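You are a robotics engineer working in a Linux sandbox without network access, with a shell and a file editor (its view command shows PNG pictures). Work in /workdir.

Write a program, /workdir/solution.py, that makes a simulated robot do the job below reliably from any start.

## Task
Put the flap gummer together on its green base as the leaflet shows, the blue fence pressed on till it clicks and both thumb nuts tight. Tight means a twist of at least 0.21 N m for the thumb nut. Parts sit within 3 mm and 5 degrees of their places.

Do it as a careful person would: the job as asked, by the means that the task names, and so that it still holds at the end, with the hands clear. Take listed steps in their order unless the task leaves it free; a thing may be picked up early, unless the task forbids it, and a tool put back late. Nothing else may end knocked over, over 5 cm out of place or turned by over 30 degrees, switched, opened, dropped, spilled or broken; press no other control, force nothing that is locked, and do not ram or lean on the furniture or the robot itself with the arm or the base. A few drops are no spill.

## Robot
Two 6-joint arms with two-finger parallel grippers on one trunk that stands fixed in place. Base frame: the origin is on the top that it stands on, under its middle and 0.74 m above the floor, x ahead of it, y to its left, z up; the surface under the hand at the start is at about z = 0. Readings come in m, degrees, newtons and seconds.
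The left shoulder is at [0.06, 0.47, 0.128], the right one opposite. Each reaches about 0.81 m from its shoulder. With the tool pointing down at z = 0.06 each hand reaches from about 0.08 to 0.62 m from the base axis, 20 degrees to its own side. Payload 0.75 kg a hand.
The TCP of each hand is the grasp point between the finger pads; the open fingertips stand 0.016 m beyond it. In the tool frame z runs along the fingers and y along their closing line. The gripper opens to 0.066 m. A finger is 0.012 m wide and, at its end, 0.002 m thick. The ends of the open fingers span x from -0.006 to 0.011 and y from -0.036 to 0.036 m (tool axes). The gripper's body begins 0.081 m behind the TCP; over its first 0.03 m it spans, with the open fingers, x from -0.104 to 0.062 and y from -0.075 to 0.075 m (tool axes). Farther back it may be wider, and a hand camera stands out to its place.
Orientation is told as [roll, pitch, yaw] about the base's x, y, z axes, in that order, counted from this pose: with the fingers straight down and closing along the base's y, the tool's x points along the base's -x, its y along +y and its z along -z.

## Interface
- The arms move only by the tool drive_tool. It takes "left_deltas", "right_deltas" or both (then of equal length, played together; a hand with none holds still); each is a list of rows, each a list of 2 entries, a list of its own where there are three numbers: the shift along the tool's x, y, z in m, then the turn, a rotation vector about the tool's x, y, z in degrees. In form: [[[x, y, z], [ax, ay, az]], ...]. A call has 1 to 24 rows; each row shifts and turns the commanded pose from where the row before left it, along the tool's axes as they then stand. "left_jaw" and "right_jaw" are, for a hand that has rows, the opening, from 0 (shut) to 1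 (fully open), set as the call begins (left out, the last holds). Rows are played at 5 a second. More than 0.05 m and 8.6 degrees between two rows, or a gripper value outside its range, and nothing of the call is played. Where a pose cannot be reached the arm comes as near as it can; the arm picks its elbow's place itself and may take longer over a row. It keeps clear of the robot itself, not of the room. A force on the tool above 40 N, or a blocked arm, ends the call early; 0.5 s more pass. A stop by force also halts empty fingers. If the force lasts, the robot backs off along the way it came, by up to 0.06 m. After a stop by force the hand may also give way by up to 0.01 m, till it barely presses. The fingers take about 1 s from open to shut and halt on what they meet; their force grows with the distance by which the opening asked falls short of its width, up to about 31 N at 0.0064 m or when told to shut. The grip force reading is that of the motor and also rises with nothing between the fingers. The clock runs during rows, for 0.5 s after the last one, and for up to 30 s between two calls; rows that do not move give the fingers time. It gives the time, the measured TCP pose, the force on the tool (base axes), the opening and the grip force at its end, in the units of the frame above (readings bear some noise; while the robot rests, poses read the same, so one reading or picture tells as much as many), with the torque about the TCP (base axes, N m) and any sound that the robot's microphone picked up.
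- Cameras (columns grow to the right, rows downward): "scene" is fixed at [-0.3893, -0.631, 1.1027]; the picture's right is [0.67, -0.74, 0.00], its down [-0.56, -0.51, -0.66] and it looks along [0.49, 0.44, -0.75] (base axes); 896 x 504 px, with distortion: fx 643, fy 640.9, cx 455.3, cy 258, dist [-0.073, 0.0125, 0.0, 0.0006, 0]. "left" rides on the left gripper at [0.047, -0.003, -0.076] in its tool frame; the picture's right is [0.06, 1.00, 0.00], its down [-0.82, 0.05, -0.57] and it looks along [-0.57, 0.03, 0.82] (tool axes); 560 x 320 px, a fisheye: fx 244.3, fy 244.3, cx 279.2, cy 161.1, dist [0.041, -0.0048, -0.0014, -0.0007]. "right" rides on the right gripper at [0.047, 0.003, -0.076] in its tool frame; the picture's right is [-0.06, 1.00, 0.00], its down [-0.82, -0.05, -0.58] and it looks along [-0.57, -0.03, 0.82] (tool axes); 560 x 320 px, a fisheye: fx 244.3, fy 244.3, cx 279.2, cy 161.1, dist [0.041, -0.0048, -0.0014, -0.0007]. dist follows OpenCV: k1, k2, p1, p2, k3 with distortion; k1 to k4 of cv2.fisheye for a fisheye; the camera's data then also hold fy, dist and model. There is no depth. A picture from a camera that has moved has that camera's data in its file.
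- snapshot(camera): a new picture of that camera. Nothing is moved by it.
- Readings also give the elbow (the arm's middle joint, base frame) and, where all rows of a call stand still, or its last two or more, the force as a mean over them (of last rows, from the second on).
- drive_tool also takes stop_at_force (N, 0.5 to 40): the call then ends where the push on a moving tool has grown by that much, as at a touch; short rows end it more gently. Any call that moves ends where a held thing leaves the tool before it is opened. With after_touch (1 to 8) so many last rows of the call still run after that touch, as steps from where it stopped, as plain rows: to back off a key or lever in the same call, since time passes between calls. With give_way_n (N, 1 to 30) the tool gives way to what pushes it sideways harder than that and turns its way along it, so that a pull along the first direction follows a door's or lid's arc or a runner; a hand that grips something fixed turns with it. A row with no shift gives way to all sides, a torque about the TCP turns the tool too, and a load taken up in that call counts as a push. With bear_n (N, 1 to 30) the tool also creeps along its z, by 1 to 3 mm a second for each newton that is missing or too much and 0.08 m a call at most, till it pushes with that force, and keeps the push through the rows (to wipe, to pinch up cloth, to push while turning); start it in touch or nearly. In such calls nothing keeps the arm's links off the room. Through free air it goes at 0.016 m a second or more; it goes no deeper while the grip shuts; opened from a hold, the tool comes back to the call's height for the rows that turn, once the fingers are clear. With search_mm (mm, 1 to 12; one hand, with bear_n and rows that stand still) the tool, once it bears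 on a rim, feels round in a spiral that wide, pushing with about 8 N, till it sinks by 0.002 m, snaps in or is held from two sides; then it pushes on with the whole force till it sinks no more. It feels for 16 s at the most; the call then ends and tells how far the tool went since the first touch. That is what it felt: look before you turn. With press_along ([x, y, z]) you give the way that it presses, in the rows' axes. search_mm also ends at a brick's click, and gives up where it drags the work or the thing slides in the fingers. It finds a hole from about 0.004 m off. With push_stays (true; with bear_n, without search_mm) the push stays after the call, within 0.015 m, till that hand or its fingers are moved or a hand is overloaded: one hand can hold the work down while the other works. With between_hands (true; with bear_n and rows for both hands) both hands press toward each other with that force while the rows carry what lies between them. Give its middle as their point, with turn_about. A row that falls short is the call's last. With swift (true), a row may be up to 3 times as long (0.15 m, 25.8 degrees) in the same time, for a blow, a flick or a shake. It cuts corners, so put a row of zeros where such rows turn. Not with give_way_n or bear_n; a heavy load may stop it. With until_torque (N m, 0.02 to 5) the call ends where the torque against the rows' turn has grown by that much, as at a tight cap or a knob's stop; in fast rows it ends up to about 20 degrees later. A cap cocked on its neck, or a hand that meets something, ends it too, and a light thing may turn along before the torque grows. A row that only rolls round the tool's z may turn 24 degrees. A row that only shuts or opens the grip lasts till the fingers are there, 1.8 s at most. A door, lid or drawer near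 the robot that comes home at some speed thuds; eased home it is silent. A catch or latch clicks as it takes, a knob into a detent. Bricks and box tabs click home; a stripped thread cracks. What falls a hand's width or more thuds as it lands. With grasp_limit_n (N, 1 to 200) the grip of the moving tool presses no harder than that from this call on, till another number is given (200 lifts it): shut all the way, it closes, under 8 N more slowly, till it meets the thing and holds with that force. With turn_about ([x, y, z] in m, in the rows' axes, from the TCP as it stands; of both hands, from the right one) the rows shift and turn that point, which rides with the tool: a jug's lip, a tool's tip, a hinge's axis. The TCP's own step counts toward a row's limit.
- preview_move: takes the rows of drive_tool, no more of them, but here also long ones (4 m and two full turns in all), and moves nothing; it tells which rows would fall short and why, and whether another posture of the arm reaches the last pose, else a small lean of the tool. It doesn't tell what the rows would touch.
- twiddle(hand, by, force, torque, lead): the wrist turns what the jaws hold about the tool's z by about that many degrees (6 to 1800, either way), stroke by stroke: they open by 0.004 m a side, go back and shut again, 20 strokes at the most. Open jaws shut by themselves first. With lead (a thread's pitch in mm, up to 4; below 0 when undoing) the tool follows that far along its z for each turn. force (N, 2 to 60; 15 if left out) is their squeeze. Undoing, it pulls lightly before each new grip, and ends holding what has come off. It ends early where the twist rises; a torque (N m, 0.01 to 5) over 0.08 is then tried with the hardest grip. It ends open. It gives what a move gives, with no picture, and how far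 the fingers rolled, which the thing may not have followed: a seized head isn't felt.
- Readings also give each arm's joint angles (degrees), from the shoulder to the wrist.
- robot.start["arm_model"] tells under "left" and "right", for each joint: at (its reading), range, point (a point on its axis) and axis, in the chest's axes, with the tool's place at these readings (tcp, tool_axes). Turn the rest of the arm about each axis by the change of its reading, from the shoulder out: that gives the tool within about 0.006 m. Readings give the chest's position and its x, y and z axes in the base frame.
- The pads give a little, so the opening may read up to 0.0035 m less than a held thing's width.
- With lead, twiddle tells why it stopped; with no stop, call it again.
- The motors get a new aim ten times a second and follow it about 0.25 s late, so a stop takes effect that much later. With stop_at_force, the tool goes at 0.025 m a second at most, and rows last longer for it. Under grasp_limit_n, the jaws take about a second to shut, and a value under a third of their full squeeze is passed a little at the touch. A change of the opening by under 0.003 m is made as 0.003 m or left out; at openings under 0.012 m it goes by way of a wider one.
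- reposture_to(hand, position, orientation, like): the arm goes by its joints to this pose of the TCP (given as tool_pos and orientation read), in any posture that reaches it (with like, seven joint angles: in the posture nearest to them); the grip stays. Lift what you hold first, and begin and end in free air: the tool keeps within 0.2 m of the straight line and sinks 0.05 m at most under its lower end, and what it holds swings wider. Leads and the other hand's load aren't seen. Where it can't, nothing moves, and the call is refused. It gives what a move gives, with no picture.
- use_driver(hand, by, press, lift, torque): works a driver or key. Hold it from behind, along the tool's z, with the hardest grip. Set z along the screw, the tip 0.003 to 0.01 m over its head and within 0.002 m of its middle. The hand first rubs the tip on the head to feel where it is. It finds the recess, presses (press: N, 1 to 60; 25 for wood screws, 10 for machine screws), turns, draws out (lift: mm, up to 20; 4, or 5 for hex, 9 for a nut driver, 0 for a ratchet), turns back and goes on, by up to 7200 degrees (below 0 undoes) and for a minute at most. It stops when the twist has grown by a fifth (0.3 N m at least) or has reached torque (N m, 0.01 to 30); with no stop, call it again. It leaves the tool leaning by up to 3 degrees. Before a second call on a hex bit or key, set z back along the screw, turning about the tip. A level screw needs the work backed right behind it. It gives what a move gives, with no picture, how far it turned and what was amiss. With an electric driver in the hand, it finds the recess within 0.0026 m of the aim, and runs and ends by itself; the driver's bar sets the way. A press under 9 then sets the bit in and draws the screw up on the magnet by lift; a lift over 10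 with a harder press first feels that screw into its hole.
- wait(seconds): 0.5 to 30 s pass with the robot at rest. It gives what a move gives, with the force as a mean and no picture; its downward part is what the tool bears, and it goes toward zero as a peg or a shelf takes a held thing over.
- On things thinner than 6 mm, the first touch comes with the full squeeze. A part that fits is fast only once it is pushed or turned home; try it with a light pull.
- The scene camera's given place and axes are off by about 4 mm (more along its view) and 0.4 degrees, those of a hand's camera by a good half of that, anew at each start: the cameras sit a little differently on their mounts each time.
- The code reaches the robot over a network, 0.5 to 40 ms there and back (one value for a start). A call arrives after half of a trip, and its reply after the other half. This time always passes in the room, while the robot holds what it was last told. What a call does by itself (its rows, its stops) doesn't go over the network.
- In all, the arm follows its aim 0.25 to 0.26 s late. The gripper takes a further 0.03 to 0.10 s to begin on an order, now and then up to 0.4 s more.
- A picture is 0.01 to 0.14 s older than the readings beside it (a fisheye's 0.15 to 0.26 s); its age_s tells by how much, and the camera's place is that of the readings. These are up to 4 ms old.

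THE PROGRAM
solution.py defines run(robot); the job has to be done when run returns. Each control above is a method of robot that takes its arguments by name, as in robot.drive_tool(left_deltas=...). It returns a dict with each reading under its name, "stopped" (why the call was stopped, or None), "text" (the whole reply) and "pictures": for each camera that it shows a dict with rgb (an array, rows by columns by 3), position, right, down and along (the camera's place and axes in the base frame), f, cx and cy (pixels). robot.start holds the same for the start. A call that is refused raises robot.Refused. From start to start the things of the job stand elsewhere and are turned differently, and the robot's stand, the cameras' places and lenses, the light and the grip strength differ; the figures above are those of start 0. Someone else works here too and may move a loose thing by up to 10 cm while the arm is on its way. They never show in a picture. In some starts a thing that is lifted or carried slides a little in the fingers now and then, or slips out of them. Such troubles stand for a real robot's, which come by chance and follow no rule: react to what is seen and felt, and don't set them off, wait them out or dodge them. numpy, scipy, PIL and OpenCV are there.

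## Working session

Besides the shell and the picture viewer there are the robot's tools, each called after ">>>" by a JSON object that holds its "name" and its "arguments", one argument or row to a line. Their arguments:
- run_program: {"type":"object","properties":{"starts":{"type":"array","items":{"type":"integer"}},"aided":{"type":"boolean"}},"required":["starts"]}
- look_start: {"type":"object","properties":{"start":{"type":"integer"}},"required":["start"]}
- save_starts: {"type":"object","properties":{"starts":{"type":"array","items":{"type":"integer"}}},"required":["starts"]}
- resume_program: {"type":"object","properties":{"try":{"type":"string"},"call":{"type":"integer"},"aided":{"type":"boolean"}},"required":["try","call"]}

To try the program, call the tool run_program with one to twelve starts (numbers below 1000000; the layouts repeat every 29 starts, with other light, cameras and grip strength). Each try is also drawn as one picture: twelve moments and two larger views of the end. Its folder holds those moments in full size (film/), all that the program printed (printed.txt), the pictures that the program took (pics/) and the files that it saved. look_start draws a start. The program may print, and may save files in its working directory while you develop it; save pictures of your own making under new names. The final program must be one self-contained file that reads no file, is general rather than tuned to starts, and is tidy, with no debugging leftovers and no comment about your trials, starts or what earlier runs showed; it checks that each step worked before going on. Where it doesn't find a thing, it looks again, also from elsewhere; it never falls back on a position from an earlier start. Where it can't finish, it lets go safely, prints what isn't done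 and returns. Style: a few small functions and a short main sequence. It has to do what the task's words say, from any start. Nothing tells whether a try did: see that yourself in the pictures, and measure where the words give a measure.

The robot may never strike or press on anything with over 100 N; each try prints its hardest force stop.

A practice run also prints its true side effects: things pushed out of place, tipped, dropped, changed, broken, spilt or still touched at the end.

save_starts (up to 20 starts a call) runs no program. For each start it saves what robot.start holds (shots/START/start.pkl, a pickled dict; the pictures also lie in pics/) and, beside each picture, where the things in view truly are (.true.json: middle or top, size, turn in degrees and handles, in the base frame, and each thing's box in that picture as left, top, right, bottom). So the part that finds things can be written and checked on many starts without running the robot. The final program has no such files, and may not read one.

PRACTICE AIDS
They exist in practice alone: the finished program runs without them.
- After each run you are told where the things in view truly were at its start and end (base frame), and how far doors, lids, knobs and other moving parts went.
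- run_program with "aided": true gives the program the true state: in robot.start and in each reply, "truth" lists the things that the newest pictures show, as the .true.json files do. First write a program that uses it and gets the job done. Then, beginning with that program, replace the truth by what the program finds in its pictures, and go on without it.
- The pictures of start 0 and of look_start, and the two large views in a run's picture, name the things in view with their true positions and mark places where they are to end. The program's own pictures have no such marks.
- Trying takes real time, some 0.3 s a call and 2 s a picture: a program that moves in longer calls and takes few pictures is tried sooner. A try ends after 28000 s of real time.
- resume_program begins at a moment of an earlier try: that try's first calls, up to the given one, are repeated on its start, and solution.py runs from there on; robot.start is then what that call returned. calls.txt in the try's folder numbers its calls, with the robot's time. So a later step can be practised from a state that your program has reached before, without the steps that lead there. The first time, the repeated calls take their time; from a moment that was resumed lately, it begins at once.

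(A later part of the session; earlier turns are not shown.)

View /workdir/v/a.png

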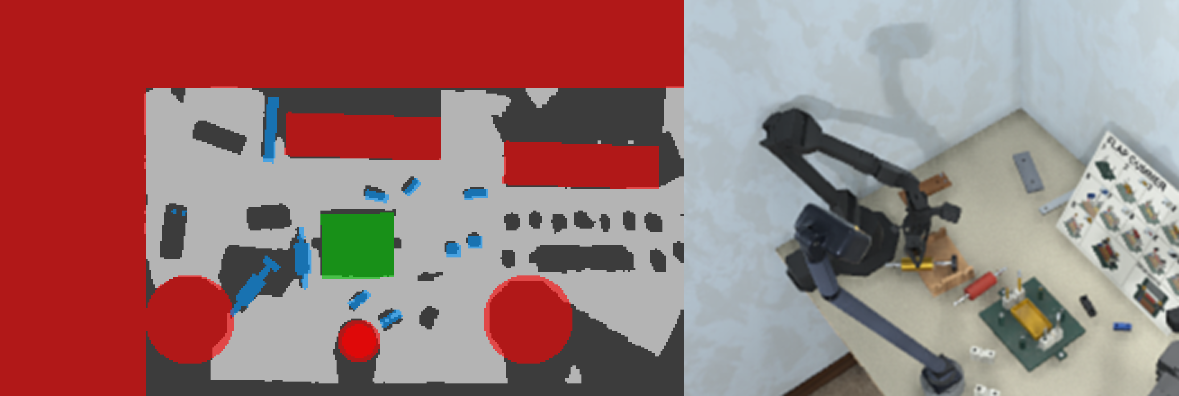

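```bash
cd /workdir && for r in 034_start45 034_start47; do echo == $r; sed -n '/MOVE paper fence/,/MOVE bearing/p' runs/$r/printed.txt | grep -v 'trim\|follow\|lowered\| base ' | sed "s/{'hardest.*//" | cut -c1-150; done | head -120
```

```text
== 034_start45
 345 MOVE paper fence right score -2.3 seat grip [4.0 0.0 20.1 | 0.0 6.0 0.0] from [426.9 -148.5 0.0 | 0.0 0.0 138.8] to [205.9 58.5 62.0 | 0.0 0.0 0.
 356    grasp miss [-0.3 -0.5 0.4 | 0.4 -0.1 0.2]
 357    width 13.0 [-0.3 0.0 0.3 | 0.0 -0.1 0.0]
 359    held 0.90 133 [-0.7 -0.0 0.1 | 0.0 1.5 0.2]
 362    held 0.78 119 [-0.5 -0.1 -0.1 | 0.0 0.8 0.0]
 362   over entry [-1.5 0.3 25.9 | 0.2 -0.1 0.6]
 364    held 0.82 125 [-0.3 -0.0 -0.3 | 0.0 0.5 0.1]
 364   over entry [-0.4 -0.1 2.5 | -0.4 0.0 -0.1]
 365   dipped [-0.3 -0.6 -4.4 | -1.1 0.2 -0.1] F [-2.2, -7.3, -0.2] 
 366    pushed 0 [-0.2 -0.8 1.0 | -0.0 0.1 0.2] F [2.9, 11.1, 0.5] 
 367    pushed 2 [0.4 0.1 -2.0 | 0.2 -0.1 -0.1] F [1.8, 1.2, 1.8] 
 368    pushed 5 [0.3 0.3 -2.2 | 0.3 -0.1 0.1] F [1.1, 5.9, 5.3] 
 369    pushed 8 [0.5 1.0 -3.2 | 0.5 -0.1 0.2] F [-0.4, -0.7, 4.9] 
 370    pushed 10 [0.5 0.6 -2.5 | 1.0 -0.4 -0.1] F [1.8, 8.8, 4.0] 
 371    pushed 12 [0.5 1.0 -3.1 | 1.2 -0.4 -0.1] F [0.6, 3.2, 12.0] 
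 372    pushed 15 [0.5 1.4 -3.3 | 1.4 -0.4 -0.1] F [0.6, 3.3, 13.2] 
 375    held 0.82 126 [-0.1 0.0 -0.5 | 0.0 -0.1 -0.0]
 375   over entry [0.1 -0.5 22.3 | 0.1 -0.7 0.1]
 377    held 0.84 127 [-0.0 0.0 -0.6 | 0.0 -0.2 -0.0]
 377   over entry [-0.8 0.6 6.9 | 0.2 -0.1 0.2]
 379   dipped [0.4 -0.6 -4.6 | -1.4 0.0 0.1] F [-1.3, -5.2, 0.0] 
 380    pushed 0 [0.2 0.5 2.0 | 0.4 -0.1 -0.0] F [2.7, 10.3, -0.2] 
 381    pushed 2 [0.7 -0.2 -1.2 | 0.1 -0.1 0.0] F [0.1, 0.5, 2.2] 
 382    pushed 5 [0.8 1.1 -2.3 | 0.5 -0.1 -0.0] F [1.3, 3.3, 4.6] 
 383    pushed 8 [0.8 0.3 -1.5 | 0.7 -0.3 0.1] F [1.8, 8.1, 2.9] 
 384    pushed 10 [0.3 1.1 -2.5 | 0.8 0.0 -0.1] F [-1.0, -2.2, 5.1] 
 385    pushed 12 [0.3 1.4 -2.8 | 0.9 -0.2 0.0] F [-0.9, -3.2, 8.0] 
 386    pushed 15 [0.3 1.5 -3.0 | 1.2 -0.2 0.2] F [0.8, 3.7, 13.4] 
 389    held 0.87 132 [0.0 0.0 -0.6 | 0.1 -0.4 -0.1]
 389   over entry [0.7 -0.3 20.8 | 0.1 -0.7 0.2]
 391    held 0.83 126 [0.0 0.0 -0.5 | 0.0 -0.5 -0.1]
 391   over entry [0.2 1.2 6.2 | 0.2 -0.2 0.2]
 392   dipped [-0.2 -0.4 -5.7 | -1.0 0.1 0.2] F [-1.5, -7.1, -0.8] 
 393    pushed 0 [0.5 -0.4 1.6 | -0.0 0.2 0.2] F [3.5, 9.6, 0.1] 
 394    pushed 2 [0.6 -0.7 -0.0 | 0.2 -0.3 0.0] F [3.4, 10.5, 0.0] 
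 395    pushed 5 [-0.0 0.2 -2.5 | 0.4 -0.1 0.1] F [1.0, 3.1, 4.6] 
 396    pushed 8 [0.2 1.0 -3.3 | 0.6 -0.2 0.1] F [-1.2, -1.7, 4.9] 
 397    pushed 10 [0.2 1.2 -3.5 | 0.7 -0.2 0.1] F [0.3, 2.4, 7.1] 
 398    pushed 12 [0.2 1.3 -3.6 | 1.0 -0.2 0.1] F [0.7, 6.2, 12.3] 
 399    pushed 15 [0.2 1.4 -3.6 | 1.3 -0.1 -0.0] F [1.3, 3.2, 14.4] 
the paper fence does not go onto its guides
 406    held 0.86 129 [-0.2 -0.0 -0.2 | 0.0 -0.0 0.2]
 410    opened [1.0 0.6 -0.3 | -0.1 0.3 -0.0] 0.0
 412 MOVE paper fence right score -2.7 seat grip [-1.9 0.0 20.7 | 9.4 0.0 179.8] from [153.7 -246.0 0.6 | 0.0 0.0 -52.6] to [205.9 58.5 62.0 | 0.0 0.0
 422    grasp miss [-1.1 -1.2 0.4 | 1.0 -0.8 0.1]
 423    width 13.0 [-1.6 0.0 -0.3 | -0.0 -0.9 -0.0]
 425    held 0.87 123 [-1.8 -0.0 -0.7 | 0.0 -1.2 0.2]
 428    held 0.87 123 [-1.8 -0.0 -0.8 | 0.0 -1.1 0.1]
 428   over entry [-0.9 1.5 26.8 | 0.3 -0.1 0.2]
 430    held 0.87 123 [-1.8 -0.0 -0.8 | 0.0 -1.1 0.2]
 430   over entry [1.6 1.8 3.4 | 0.6 0.2 0.1]
 436   dipped [0.5 2.9 -0.3 | 0.5 0.6 -0.1] F [-2.4, -7.1, 4.8] 
 437    pushed 0 [0.0 -1.6 2.6 | 0.6 -0.4 0.0] F [3.7, 10.9, -0.1] 
 438    pushed 2 [-0.2 -0.9 -1.7 | -0.1 -0.1 0.1] F [-2.8, -8.2, -0.9] 
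 439    pushed 5 [0.1 1.0 -3.1 | 0.5 -0.1 -0.1] F [-0.2, 1.0, 4.9] 
 440    pushed 8 [0.2 -0.1 -1.7 | 0.7 -0.2 0.0] F [1.4, 8.3, 2.1] 
 441    pushed 10 [0.5 0.6 -2.4 | 0.9 -0.3 -0.0] F [-2.3, -8.9, 5.8] 
 442 !! drive_tool F [-0.8, -1.4, 10.5] {'heard': 'snap', 'hardest press of base, trunk or arm so far': '49 N', 'stops so far': 7}
 442    pushed 12 [0.3 0.3 -3.0 | 0.8 -0.1 -0.0] F [-0.8, -1.4, 10.5] {'heard': 'snap', 'hardest press of base, trunk or arm so far': '49 N', 'stops s
 445    opened [0.1 -0.7 0.2 | 0.3 0.1 0.0] 0.1
 448 MOVE bearing block right score -7.8 relay grip [23.2 0.0 40.2 | 0.0 27.0 0.0] from [114.6 -1.5 0.0 | 0.0 0.0 127.5] to [394.5 65.6 0.0 | 0.0 0.0 
== 034_start47
 301 MOVE paper fence right score -1.6 seat grip [4.0 0.0 20.1 | 0.0 6.0 0.0] from [160.3 -150.0 0.0 | 0.0 0.0 136.3] to [193.4 55.9 62.0 | 0.0 0.0 0.
 314    grasp miss [-0.2 0.0 -0.6 | -0.3 -0.1 0.2]
 315    width 12.9 [0.4 0.0 -1.8 | 0.0 0.2 0.0]
 317    held 0.86 130 [-0.1 -0.1 -1.7 | 0.0 -0.4 0.0]
 320    held 0.85 129 [0.2 -0.1 -2.2 | -0.0 -0.2 0.0]
 320   over entry [-1.0 -3.1 22.7 | -0.9 0.5 0.5]
 322    held 0.78 117 [0.2 -0.1 -2.3 | 0.0 0.0 0.0]
 322   over entry [0.6 0.4 6.8 | 0.2 0.1 0.1]
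 323   dipped [0.2 -0.7 -4.6 | -0.9 0.5 0.2] F [-2.6, -6.4, -0.6] 
 324    pushed 0 [0.1 -0.5 -0.7 | 0.2 -0.0 -0.1] F [3.3, 10.2, 0.8] 
 325    pushed 2 [0.2 -0.1 -0.8 | 0.3 -0.1 -0.1] F [-1.3, -4.0, 0.9] 
 326    pushed 5 [-0.0 0.3 -1.8 | 0.4 0.0 0.3] F [-0.2, 0.1, 3.1] 
 327    pushed 8 [0.6 0.9 -2.3 | 0.5 -0.1 -0.1] F [0.0, 1.4, 4.1] 
 328    pushed 10 [0.8 1.5 -2.9 | 0.6 -0.1 0.1] F [0.3, 2.6, 9.5] 
 329    pushed 12 [0.7 1.4 -2.7 | 1.2 -0.3 0.3] F [2.1, 8.4, 4.9] 
 330    pushed 15 [0.7 1.5 -3.0 | 1.4 -0.3 0.2] F [1.1, 4.9, 13.3] 
 333    held 0.83 126 [0.2 -0.1 -2.3 | 0.0 -0.0 0.0]
 333   over entry [0.5 -0.8 21.8 | 0.1 -0.4 0.1]
 335    held 0.82 125 [0.2 -0.0 -2.3 | -0.0 0.1 0.0]
 335   over entry [1.2 0.2 7.5 | 0.1 -0.1 0.3]
 337   dipped [0.2 -1.0 -5.5 | -1.1 0.5 0.0] F [-3.6, -9.1, -1.3] 
 338    pushed 0 [0.1 -0.8 -0.7 | 0.1 -0.1 0.1] F [3.0, 10.5, 0.0] 
 339    pushed 2 [0.7 -0.1 -1.7 | 0.1 -0.1 0.1] F [-2.8, -9.3, -0.9] 
 340    pushed 5 [0.6 1.4 -3.0 | 0.5 -0.1 -0.1] F [0.8, 1.3, 4.9] 
 341    pushed 8 [0.2 -0.5 -1.6 | 0.6 -0.2 -0.1] F [3.3, 8.9, 3.1] 
 342    pushed 10 [0.3 0.8 -2.9 | 0.9 -0.4 0.1] F [-2.2, -8.4, 3.2] 
 343    pushed 12 [0.3 1.0 -3.0 | 1.0 -0.0 -0.0] F [0.8, 6.9, 12.4] 
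 344    pushed 15 [0.3 1.2 -3.2 | 1.1 -0.3 -0.0] F [0.4, 4.7, 13.8] 
 347    held 0.80 121 [0.1 -0.0 -2.2 | 0.0 -0.0 -0.0]
 347   over entry [-0.1 -0.5 21.2 | -0.1 -0.1 0.3]
 349    held 0.82 126 [0.2 -0.1 -2.3 | -0.0 0.1 0.1]
 349   over entry [-0.3 -1.0 2.4 | -0.2 0.7 0.1]
 351   dipped [-0.3 -0.1 -5.0 | -0.3 0.9 -0.1] F [-1.2, -5.8, 0.1] 
 352    pushed 0 [-0.4 -1.2 1.7 | -0.2 0.1 -0.1] F [3.3, 9.7, 0.7] 
 353    pushed 2 [-0.4 -1.4 0.0 | -0.1 0.1 -0.1] F [-0.8, -2.7, 0.8] 
 354    pushed 5 [-0.1 0.1 -2.0 | 0.2 -0.0 -0.2] F [1.6, 2.6, 3.8] 
 355    pushed 8 [-0.3 0.7 -2.6 | 0.4 -0.0 -0.0] F [0.2, 3.6, 6.0] 
 356    pushed 10 [-0.3 0.7 -2.7 | 0.7 -0.1 0.0] F [1.5, 6.7, 10.7] 
 357    pushed 12 [-0.1 0.9 -2.7 | 0.8 -0.2 0.0] F [1.0, 6.0, 11.6] 
 358    pushed 15 [-0.1 1.1 -2.9 | 1.0 -0.2 0.0] F [1.4, 3.9, 14.5] 
the paper fence does not go onto its guides
 365    held 0.83 126 [-0.0 -0.0 -1.7 | 0.0 -0.2 0.1]
 370    opened [0.0 0.1 0.0 | 0.0 -0.0 0.0] 0.2
 372 MOVE paper fence right score -2.3 seat grip [-1.9 0.0 20.7 | 9.4 0.0 179.8] from [233.0 -240.2 -0.1 | 0.0 0.0 -11.1] to [193.4 55.9 62.0 | 0.0 0.
 382    grasp miss [0.4 -1.2 0.4 | 1.0 0.3 -0.1]
 383    width 12.9 [0.2 0.0 -0.2 | -0.0 0.4 0.0]
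 385    held 0.86 122 [0.1 0.0 -0.2 | 0.1 0.1 0.2]
 388    held 0.86 122 [0.3 0.0 -0.4 | 0.1 0.1 0.1]
 388   over entry [-1.4 -2.2 25.3 | 0.2 0.3 0.1]
 390    held 0.85 120 [0.3 0.0 -0.4 | 0.1 0.2 0.2]
 390   over entry [-0.8 1.6 4.9 | 0.3 0.2 0.3]
 394   dipped [-0.5 -0.3 -7.8 | -1.4 0.6 0.0] F [-2.5, -9.0, -2.3] 
 395    pushed 0 [0.9 0.3 0.3 | 0.3 -0.3 -0.1] F [1.9, 10.2, 0.5] 
 396    pushed 2 [0.2 0.4 -1.9 | 0.4 -0.1 0.0] F [0.5, 2.7, 3.9] 
 397 !! drive_tool F [2.6, 5.9, 10.3] {'heard': 'snap'}
 397    pushed 5 [0.5 0.1 -3.2 | 0.4 -0.1 0.0] F [2.6, 5.9, 10.3] {'heard': 'snap'}
 400    opened [-0.0 -1.2 -0.0 | 0.4 -0.0 -0.0] 0.1
```

```bash
cd /workdir && wc -l src/* && cat build.sh && cat src/a_geometry.py src/b_parts.py
```

```text
  179 src/a_geometry.py
  145 src/b_parts.py
  320 src/c_vision.py
  281 src/d_arm.py
   62 src/e_room.py
  244 src/f_bench.py
  178 src/g_plan.py
  405 src/h_handling.py
 1814 total
#!/bin/sh
cd /workdir
if [ "$1" = final ]; then cat src/*.py | grep -v '# dev$' > solution.py; else cat src/*.py spy.py "$@" > solution.py; fi
python -c "import ast;ast.parse(open('/workdir/solution.py').read())"
from contextlib import suppress
from functools import cached_property

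import cv2
import numpy as np
from scipy.optimize import least_squares
from scipy.sparse.csgraph import dijkstra
from scipy.spatial.transform import Rotation

MM = 1e-3
DEG = np.pi / 180
UP = np.array([0.0, 0.0, 1.0])
DOWN = np.diag([-1.0, 1.0, -1.0, 1.0])
inv = np.linalg.inv
norm = np.linalg.norm


class Trouble(Exception):
    """Something did not go as it should."""


# ---------------------------------------------------------------- poses

def pose(shift=(0, 0, 0), turn=(0, 0, 0)):
    """A 4 x 4 pose from a shift and a rotation vector."""
    T = np.eye(4)
    T[:3, :3] = cv2.Rodrigues(np.array(turn, float))[0]
    T[:3, 3] = shift
    return T


def flat(x=0.0, y=0.0, z=0.0, yaw=0.0):
    return pose((x, y, z), (0, 0, yaw))


def tilted(roll=0.0, lean=0.0):
    return pose(turn=(roll * DEG, lean * DEG, 0))


def raised(T, height):
    return flat(z=height) @ T


def step(d):
    return pose(d[:3], d[3:])


def vector(T):
    """Shift and rotation vector of a pose, as six numbers."""
    return np.concatenate([T[..., :3, 3], Rotation.from_matrix(T[..., :3, :3]).as_rotvec()], -1)


def apply(T, points):
    return points @ T[:3, :3].T + T[:3, 3]


def unit(v):
    return v / np.maximum(norm(v, axis=-1, keepdims=True), 1e-12)


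def heading(T):
    return np.arctan2(T[1, 0], T[0, 0])


def alike(A, B, shift, turn):
    """Whether two poses agree, as seen from above, to so many mm and degrees."""
    return norm(A[:2, 3] - B[:2, 3]) < shift * MM and np.cos(heading(A) - heading(B)) > np.cos(turn * DEG)


# ---------------------------------------------------------------- shapes

def box(x0, x1, y0, y1, z0, z1, colour):
    ring = np.array([[x0, y0], [x1, y0], [x1, y1], [x0, y1]], float)
    return np.c_[ring, [z0] * 4], np.c_[ring, [z1] * 4], colour


def slab(length, width, z0, z1, colour):
    return box(-length / 2, length / 2, -width / 2, width / 2, z0, z1, colour)


def rod(x, y, z0, z1, r, colour, r1=None):
    """An upright cylinder or cone."""
    a = np.linspace(0, 2 * np.pi, 24 if r > 6 else 16, endpoint=False)
    ring = np.c_[np.cos(a), np.sin(a)] * (1 + 3.3 / len(a) ** 2)
    return np.c_[ring * r + [x, y], a * 0 + z0], np.c_[ring * (r1 or r) + [x, y], a * 0 + z1], colour


def drum(x0, x1, r, colour):
    """A cylinder that lies along x."""
    low, high, _ = rod(0, 0, x0, x1, r, colour)
    return low[:, [2, 0, 1]], high[:, [2, 0, 1]], colour


def holes(x, z, r):
    """Two holes through a part of height z, at x and -x."""
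    return [rod(at, 0, -0.05, z + 0.05, r, 'hole') for at in {x, -x}]


class Shape:
    """Convex solids, each given in mm by two rings of corners and a colour. Unless faceted, only its outline shows."""

    def __init__(self, *solids, faceted=True):
        self.faceted = faceted
        normals, offsets, ends, sides, self.first, owner = [], [], [], [], [], []
        for index, (low, high, _) in enumerate(solids):
            low, high = np.array(low) * MM, np.array(high) * MM
            n, k = len(low), len(owner)
            i = np.arange(n)
            j = np.roll(i, -1)
            caps = [np.cross(r - r[0], r[j] - r[0]).sum(0) for r in (low, high)]
            facing = unit(np.vstack([np.cross(high[j] - low, high - low[j]), caps]))
            middles = np.vstack([(low + high + low[j] + high[j]) / 4, low.mean(0), high.mean(0)])
            facing *= np.sign(((middles - middles[-2:].mean(0)) * facing).sum(1))[:, None]
            normals.append(facing)
            offsets.append((middles * facing).sum(1))
            ends.append(np.stack([np.vstack([low, high, low]), np.vstack([low[j], high[j], high])], 1))
            sides.append(k + np.c_[np.r_[i, i, i], np.r_[i * 0 + n, i * 0 + n + 1, np.roll(i, 1)]])
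            self.first.append(k)
            owner += [index] * (n + 2)
        self.normals, self.offsets = np.vstack(normals), np.concatenate(offsets)
        self.ends, self.sides, self.owner = np.vstack(ends), np.vstack(sides), np.array(owner)
        self.colours = [solid[2] for solid in solids]
        self.bores = np.array(self.colours) == 'hole'
        self.crease = self.normals[self.sides].prod(1).sum(1) < 0.8
        self.low, self.high = self.ends.min((0, 1)), self.ends.max((0, 1))
        corners = [np.vstack(solid[:2]) * MM for solid in solids if solid[2] != 'hole']
        self.boxes = np.array([[c.min(0), c.max(0)] for c in corners])

    def cast(self, eye, rays, pierced):
        """Distance along each ray to the shape (inf for a miss), and the face that it meets. Pierced, its holes are open."""
        depth, face = np.full(len(rays), np.inf), np.zeros(len(rays), int)
        rays = np.where(abs(rays) < 1e-9, 1e-9, rays)
        bounds = (np.array([self.low, self.high]) - eye)[:, None] / rays
        near = np.flatnonzero(bounds.min(0).max(1) < bounds.max(0).min(1))
        slope = (rays[near] @ self.normals.T).astype(np.float32) + np.float32(1e-12)
        t = (self.offsets - self.normals @ eye).astype(np.float32) / slope
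        entering = np.where(slope < 0, t, -np.inf)
        enter = np.maximum.reduceat(entering, self.first, axis=1)
        leave = np.minimum.reduceat(np.where(slope > 0, t, np.inf), self.first, axis=1)
        enter[(enter > leave) | (enter < 0)] = np.inf
        first = enter.argmin(1)[:, None]
        out = np.take_along_axis(leave, first, 1)
        wall = np.where((enter < out) & (leave > out), out, np.inf).min(1)
        depth[near] = np.where(self.bores[first[:, 0]] & pierced, wall, enter.min(1))
        face[near] = np.where(self.owner == first, entering, -np.inf).argmax(1)
        return depth, face

    def outline(self, eye):
        """Numbers of the edges that can show from this eye: creases and silhouettes."""
        front = (self.normals @ eye > self.offsets)[self.sides]
        bore = self.bores[self.owner[self.sides[:, 0]]]
        return np.flatnonzero((self.crease & (front.any(1) | bore)) | ((front[:, 0] != front[:, 1]) & ~bore))

    @cached_property
    def dots(self):
        """Points that fill the shape's boxes."""
        grids = [np.meshgrid(*(np.linspace(a, b, int((b - a) / 0.02) + 2) for a, b in zip(*ends))) for ends in self.boxes]
        return np.vstack([np.stack(grid, -1).reshape(-1, 3) for grid in grids])


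class Thing:
    """A shape at a place, to be given a berth of pad."""

    def __init__(self, shape, T, pad=0.0):
        self.shape, self.pose, self.pad = shape, T, pad


def clearance(balls, radii, things, most=0.04):
    """The least gap between each set of balls and some things."""
    points, radii = balls.reshape(-1, 3).astype(np.float32), np.broadcast_to(radii, balls.shape[:-1]).ravel()
    gap = np.full(len(points), most)
    for thing in things:
        shape, local = thing.shape, apply(inv(thing.pose).astype(np.float32), points)
        x, y, z = np.maximum(np.float32(shape.low) - local, local - np.float32(shape.high)).T
        near = np.flatnonzero(np.maximum(np.maximum(x, y), z) < radii + thing.pad + gap)
        out = np.maximum(shape.boxes[:, 0] - local[near, None], local[near, None] - shape.boxes[:, 1])
        distance = (norm(np.maximum(out, 0), axis=-1) + np.minimum(out.max(-1), 0)).min(1)
        gap[near] = np.minimum(gap[near], distance - radii[near] - thing.pad)
    return gap.reshape(balls.shape[:-1]).min(-1)


# ---------------------------------------------------------------- the kit

# Red, green and blue against the table; how far an edge can be relied on; how much hue and brightness vary.
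COLOURS = {
    'table': (1.0, 1.0, 1.0, 1.0, 0.02, 0.5), 'hole': (0.22, 0.21, 0.21, 0.9, 0.1, 1.0),
    'green': (0.34, 0.46, 0.48, 1.0, 0.045, 0.6), 'white': (1.12, 1.15, 1.24, 0.8, 0.022, 0.35),
    'black': (0.32, 0.34, 0.39, 1.0, 0.05, 0.7), 'blue': (0.4, 0.58, 1.0, 1.0, 0.12, 0.9),
    'brass': (0.95, 0.77, 0.33, 1.0, 0.11, 0.9), 'red': (0.88, 0.37, 0.36, 1.0, 0.08, 0.7),
    'brown': (0.75, 0.55, 0.41, 1.0, 0.04, 0.5), 'grey': (0.7, 0.76, 0.89, 0.9, 0.028, 0.45),
    'alloy': (1.13, 1.19, 1.35, 0.5, 0.028, 0.45), 'steel': (0.9, 0.93, 1.0, 0.2, 0.1, 1.0),
    'wood': (1.0, 0.82, 0.68, 0.9, 0.04, 0.5), 'finger': (0.24, 0.24, 0.27, 0.99, 0.1, 1.0),
}
SHADED_TABLE = (0.82, 0.82, 0.82, 1.0)
BOTH = (1, -1)
LEANS = (0, *(s * lean for lean in (6, 13, 20, 27, 34, 41, 48, 54) for s in BOTH))


def finger_shape(width):
    solids = []
    for s in BOTH:
        y = s * (width / 2 / MM + np.array([0, 0.8, 4.2, 26.9, 6.1, 24.2]))
        solids.append(([(8.3, y[0], 16), (8.3, y[1], 16), (-1.6, y[1], 16), (-1.6, y[0], 16)],
                       [(20.7, y[2], -45), (20.7, y[3], -45), (-19, y[3], -45), (-19, y[2], -45)], 'finger'))
        low, high, _ = drum(y[4], y[5], 9.75, 'finger')
        solids.append((*(ring[:, [1, 0, 2]] + [18.2, 0, -51.2] for ring in (low, high)), 'finger'))
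        solids.append(box(-21, 22, y[2] + s, y[5], -80, -45, 'finger'))
    return Shape(*solids, faceted=False)


def pin(x, y, z0, z1):
    return rod(x, y, z0, z1 - 2, 4, 'steel'), rod(x, y, z1 - 2, z1, 4, 'steel', 2.5)


def base_shape():
    solids = [slab(174.7, 198.4, 0, 12, 'green')]
    for s in BOTH:
        solids += [box(-12, 12, s * 98, s * 122, 0, 8, 'green'), box(-11.5, 11.5, s * 51.3, s * 54.3, 12, 16.5, 'green'),
                   *pin(19, s * 72, 12, 129), *pin(-19, s * 72, 12, 100)]
        for t in BOTH:
            solids += [rod(t * 60, s * 40, 12, 52, 7.8, 'green'), *pin(t * 60, s * 40, 52, 61),
                       box(t * 27.5, t * 30.5, s * 22, s * 40, 12, 16.5, 'green')]
    return Shape(*solids)


def pan_shape():
    corners = [(s * x, t * y) for s, t in ((1, 1), (-1, 1), (-1, -1), (1, -1))
               for x, y in ((50, 21.5), (48.7, 24.7), (45.5, 26))[::s * t]]
    return Shape((np.c_[corners, [0] * 12], np.c_[corners, [22] * 12], 'brass'), faceted=False)


def block_shape():
    cheeks = [box(s * 4.3, s * 28, -9, 9, 27.5, 36.5, 'white') for s in BOTH]
    for _, top, _ in cheeks:
        top[[0, 3], 0] *= 1.55
    return Shape(slab(56, 18, 0, 27.5, 'white'), *cheeks, *holes(19, 36.5, 4.6))


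def roller_shape(colour, radius, *more):
    axles = [drum(s * a, s * b, r, 'steel') for s in BOTH for a, b, r in ((40, 83, 4), (58.4, 61.6, 6.6))]
    return Shape(drum(-40, 40, radius, colour), *axles, *more, faceted=False)


def grip_pose(x, depth, across, roll, lean, yaw, off_axis=3):
    """The tool's pose on a part, with the fingertips reaching down to a height; in mm and degrees."""
    height = depth + 6 * np.cos(lean * DEG) + 5 * abs(np.sin(lean * DEG)) + 31 * abs(np.sin(roll * DEG))
    return (flat(x * MM, 0, height * MM, across * DEG) @ tilted(roll) @ tilted(lean=lean) @ flat(yaw=yaw * DEG)
            @ DOWN @ pose((-off_axis * MM, 0, -10 * MM)))


class Kind:
    """A kind of part, in mm. Its frame has x along it and lies in its underside; a roller's lies on its axis.

    face: length, width and height of what shows from above. holes: their distance from the middle.
    depth: how low the fingertips go. along: where they may, the best place first.
    ends: place, depth and width of grips along its length. symmetry: in how many turns it looks the same.
    mark: the core of what tells one end from the other.
    """

    def __init__(self, name, count, shape, face, depth=0, along=(0,), ends=(), holes=None, symmetry=2, mark=None):
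        self.name, self.count, self.shape, self.holes, self.symmetry, self.mark = name, count, shape, holes, symmetry, mark
        self.face, self.colour, self.rise = np.array(face) * MM, shape.colours[0], max(-shape.boxes[0, 0, 2], 0)
        self.rolls, width = self.rise > 0, 2 * shape.boxes[0, 1, 1] / MM
        rolls = (0, -13, 13, -26, 26, -39, 39) if self.rolls else (0,)
        self.turns = np.array([tilted(roll) @ flat(yaw=2 * np.pi * k / symmetry) for roll in rolls for k in range(symmetry)])
        self.turn_merit = -(np.repeat(rolls, symmetry) / 20) ** 2
        places = [(x, depth, 0, 0, width) for x in along] + [(x, low, 90, 0, span) for x, low, span in ends]
        places += [(x, 0.5, 0, roll, width) for x in along for roll in (-7.5, -4, 4, 7.5) if face[0] > 120]
        places += [(s * 72, -6, 0, 0, 8) for s in BOTH if self.rolls and not mark]
        x, depth, across, roll, width, lean, yaw = np.array([(*at, lean, yaw) for at in places for lean in LEANS for yaw in (0, 180)]).T
        self.grips = np.array([grip_pose(*row, 3 if symmetry < 3 else 1) for row in zip(x, depth, across, roll, lean, yaw)])
        self.widths = width * MM
        self.merit = -np.where(across, 2 + abs(x) / 5, (abs(x - along[0]) / 15) ** 1.5) - (lean / 13) ** 2 - abs(roll)
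        self.merit -= 10 * (self.rolls & (abs(x) > 40))
        self.seating = np.flatnonzero((across == 0) & (roll == 0) & (abs(x) < 35) & (abs(lean) <= (30 if symmetry < 3 else 0)))


WIDE = (0, -15, 15, -30, 30, -45, 45, -58, 58)
BASE = Kind('base', 1, base_shape(), (175, 198, 12))
POSTS = Shape(*(box(-24, 24, s * 66, s * 78, 0, 129, 'steel') for s in BOTH))
REST = Kind('roller rest', 1, Shape(slab(164, 120, 0, 6, 'wood'), *(box(s * 67, s * 77, -60, 60, 6, 34, 'wood') for s in BOTH)),
            (164, 120, 6))
PAN = Kind('paste pan', 1, pan_shape(), (100, 52, 14), 13, (0, -12, 12, -24, 24, -36, 36), [(49, 7, 2), (-49, 7, 2)])
BLOCK = Kind('bearing block', 4, block_shape(), (56, 18, 36.5), 25, (16, 11), [(0, 17, 56)], 19)
GUMMER = Kind('gumming roller', 1, roller_shape('brass', 18, drum(87, 100, 21, 'black')), (80, 36, 22), -3.5,
              (5, -8, 18, -20, 30), symmetry=1, mark=Shape(drum(92, 95, 13, 'black')))
RUBBER = Kind('rubber roller', 1, roller_shape('red', 18), (80, 36, 22), -7, WIDE[:5])
FEED = Kind('feed board', 1, Shape(slab(140, 48, 0, 10, 'brown'), *holes(40, 10, 4.5), *(rod(58, s * 13, 10, 20, 3, 'steel') for s in BOTH)),
            (140, 48, 10), 2, WIDE, holes=40, symmetry=1, mark=Shape(*(rod(58, s * 13, 13, 17, 1, 'steel') for s in BOTH)))
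DELIVERY = Kind('delivery board', 1, Shape(slab(140, 48, 0, 10, 'grey'), *holes(40, 10, 4.5)), (140, 48, 10), 2, WIDE, holes=40)
FENCE = Kind('paper fence', 1, Shape(slab(44, 14, 0, 16, 'blue'), *holes(13, 16, 3.4)), (44, 14, 16), 4, (0,), [(0, 4, 44)], 13)
CAP = Kind('bearing cap', 2, Shape(slab(56, 18, 0, 16, 'black'), *holes(19, 16, 4.6)), (56, 18, 16), 3.5, (14, 7), [(0, 3.5, 56)], 19)
BAR = Kind('tie bar', 1, Shape(slab(176, 24, 0, 10, 'alloy'), *holes(72, 10, 4.5)), (176, 24, 10), 2, WIDE, holes=72)
NUT = Kind('thumb nut', 2, Shape(rod(0, 0, 3.6, 15, 15.15, 'brass'), rod(0, 0, 0, 3.6, 8, 'brass'), *holes(0, 15, 4.15), faceted=False),
           (27, 27, 15), 3.5, holes=0, symmetry=12)
KINDS = (GUMMER, RUBBER, PAN, FEED, DELIVERY, BAR, BLOCK, CAP, FENCE, NUT, REST)


class Seat:
    """A part's place on the base, in mm and degrees.

    entry: how far above it the part first meets its guides. stop: where it stops by itself.
    aside: how far it is drawn along y as it goes down, to pass a roller's collar.
    """

    def __init__(self, kind, x, y, z, yaw, entry, stop=0, aside=0):
        self.kind, self.pose, self.entry, self.stop = kind, flat(x * MM, y * MM, z * MM, yaw * DEG), entry * MM, stop * MM
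        self.aim = flat(0, aside * MM, self.stop)
        self.hover = max(self.entry + 0.025, (0.145 if kind.rolls else 0.09) - z * MM)


LEAFLET = (
    Seat(PAN, 0, 0, 12, 90, 5),
    *(Seat(BLOCK, 0, s * 72, 12, 0, 117) for s in BOTH),
    Seat(GUMMER, 0, 0, 43.5, -90, 12),
    Seat(FEED, -60, 0, 52, 90, 9),
    Seat(DELIVERY, 60, 0, 52, 90, 9),
    Seat(FENCE, -60, 58, 62, 0, 10, 3),
    *(Seat(BLOCK, 0, s * 72, 48.5, 0, 80.5, aside=s * 3) for s in BOTH),
    Seat(RUBBER, 0, 0, 80, 90, 12),
    *(Seat(CAP, 0, s * 72, 85, 0, 44) for s in BOTH),
    Seat(BAR, 19, 0, 101, 90, 28),
    *(Seat(NUT, 19, s * 72, 111, 0, 18, 7) for s in BOTH),
)
```

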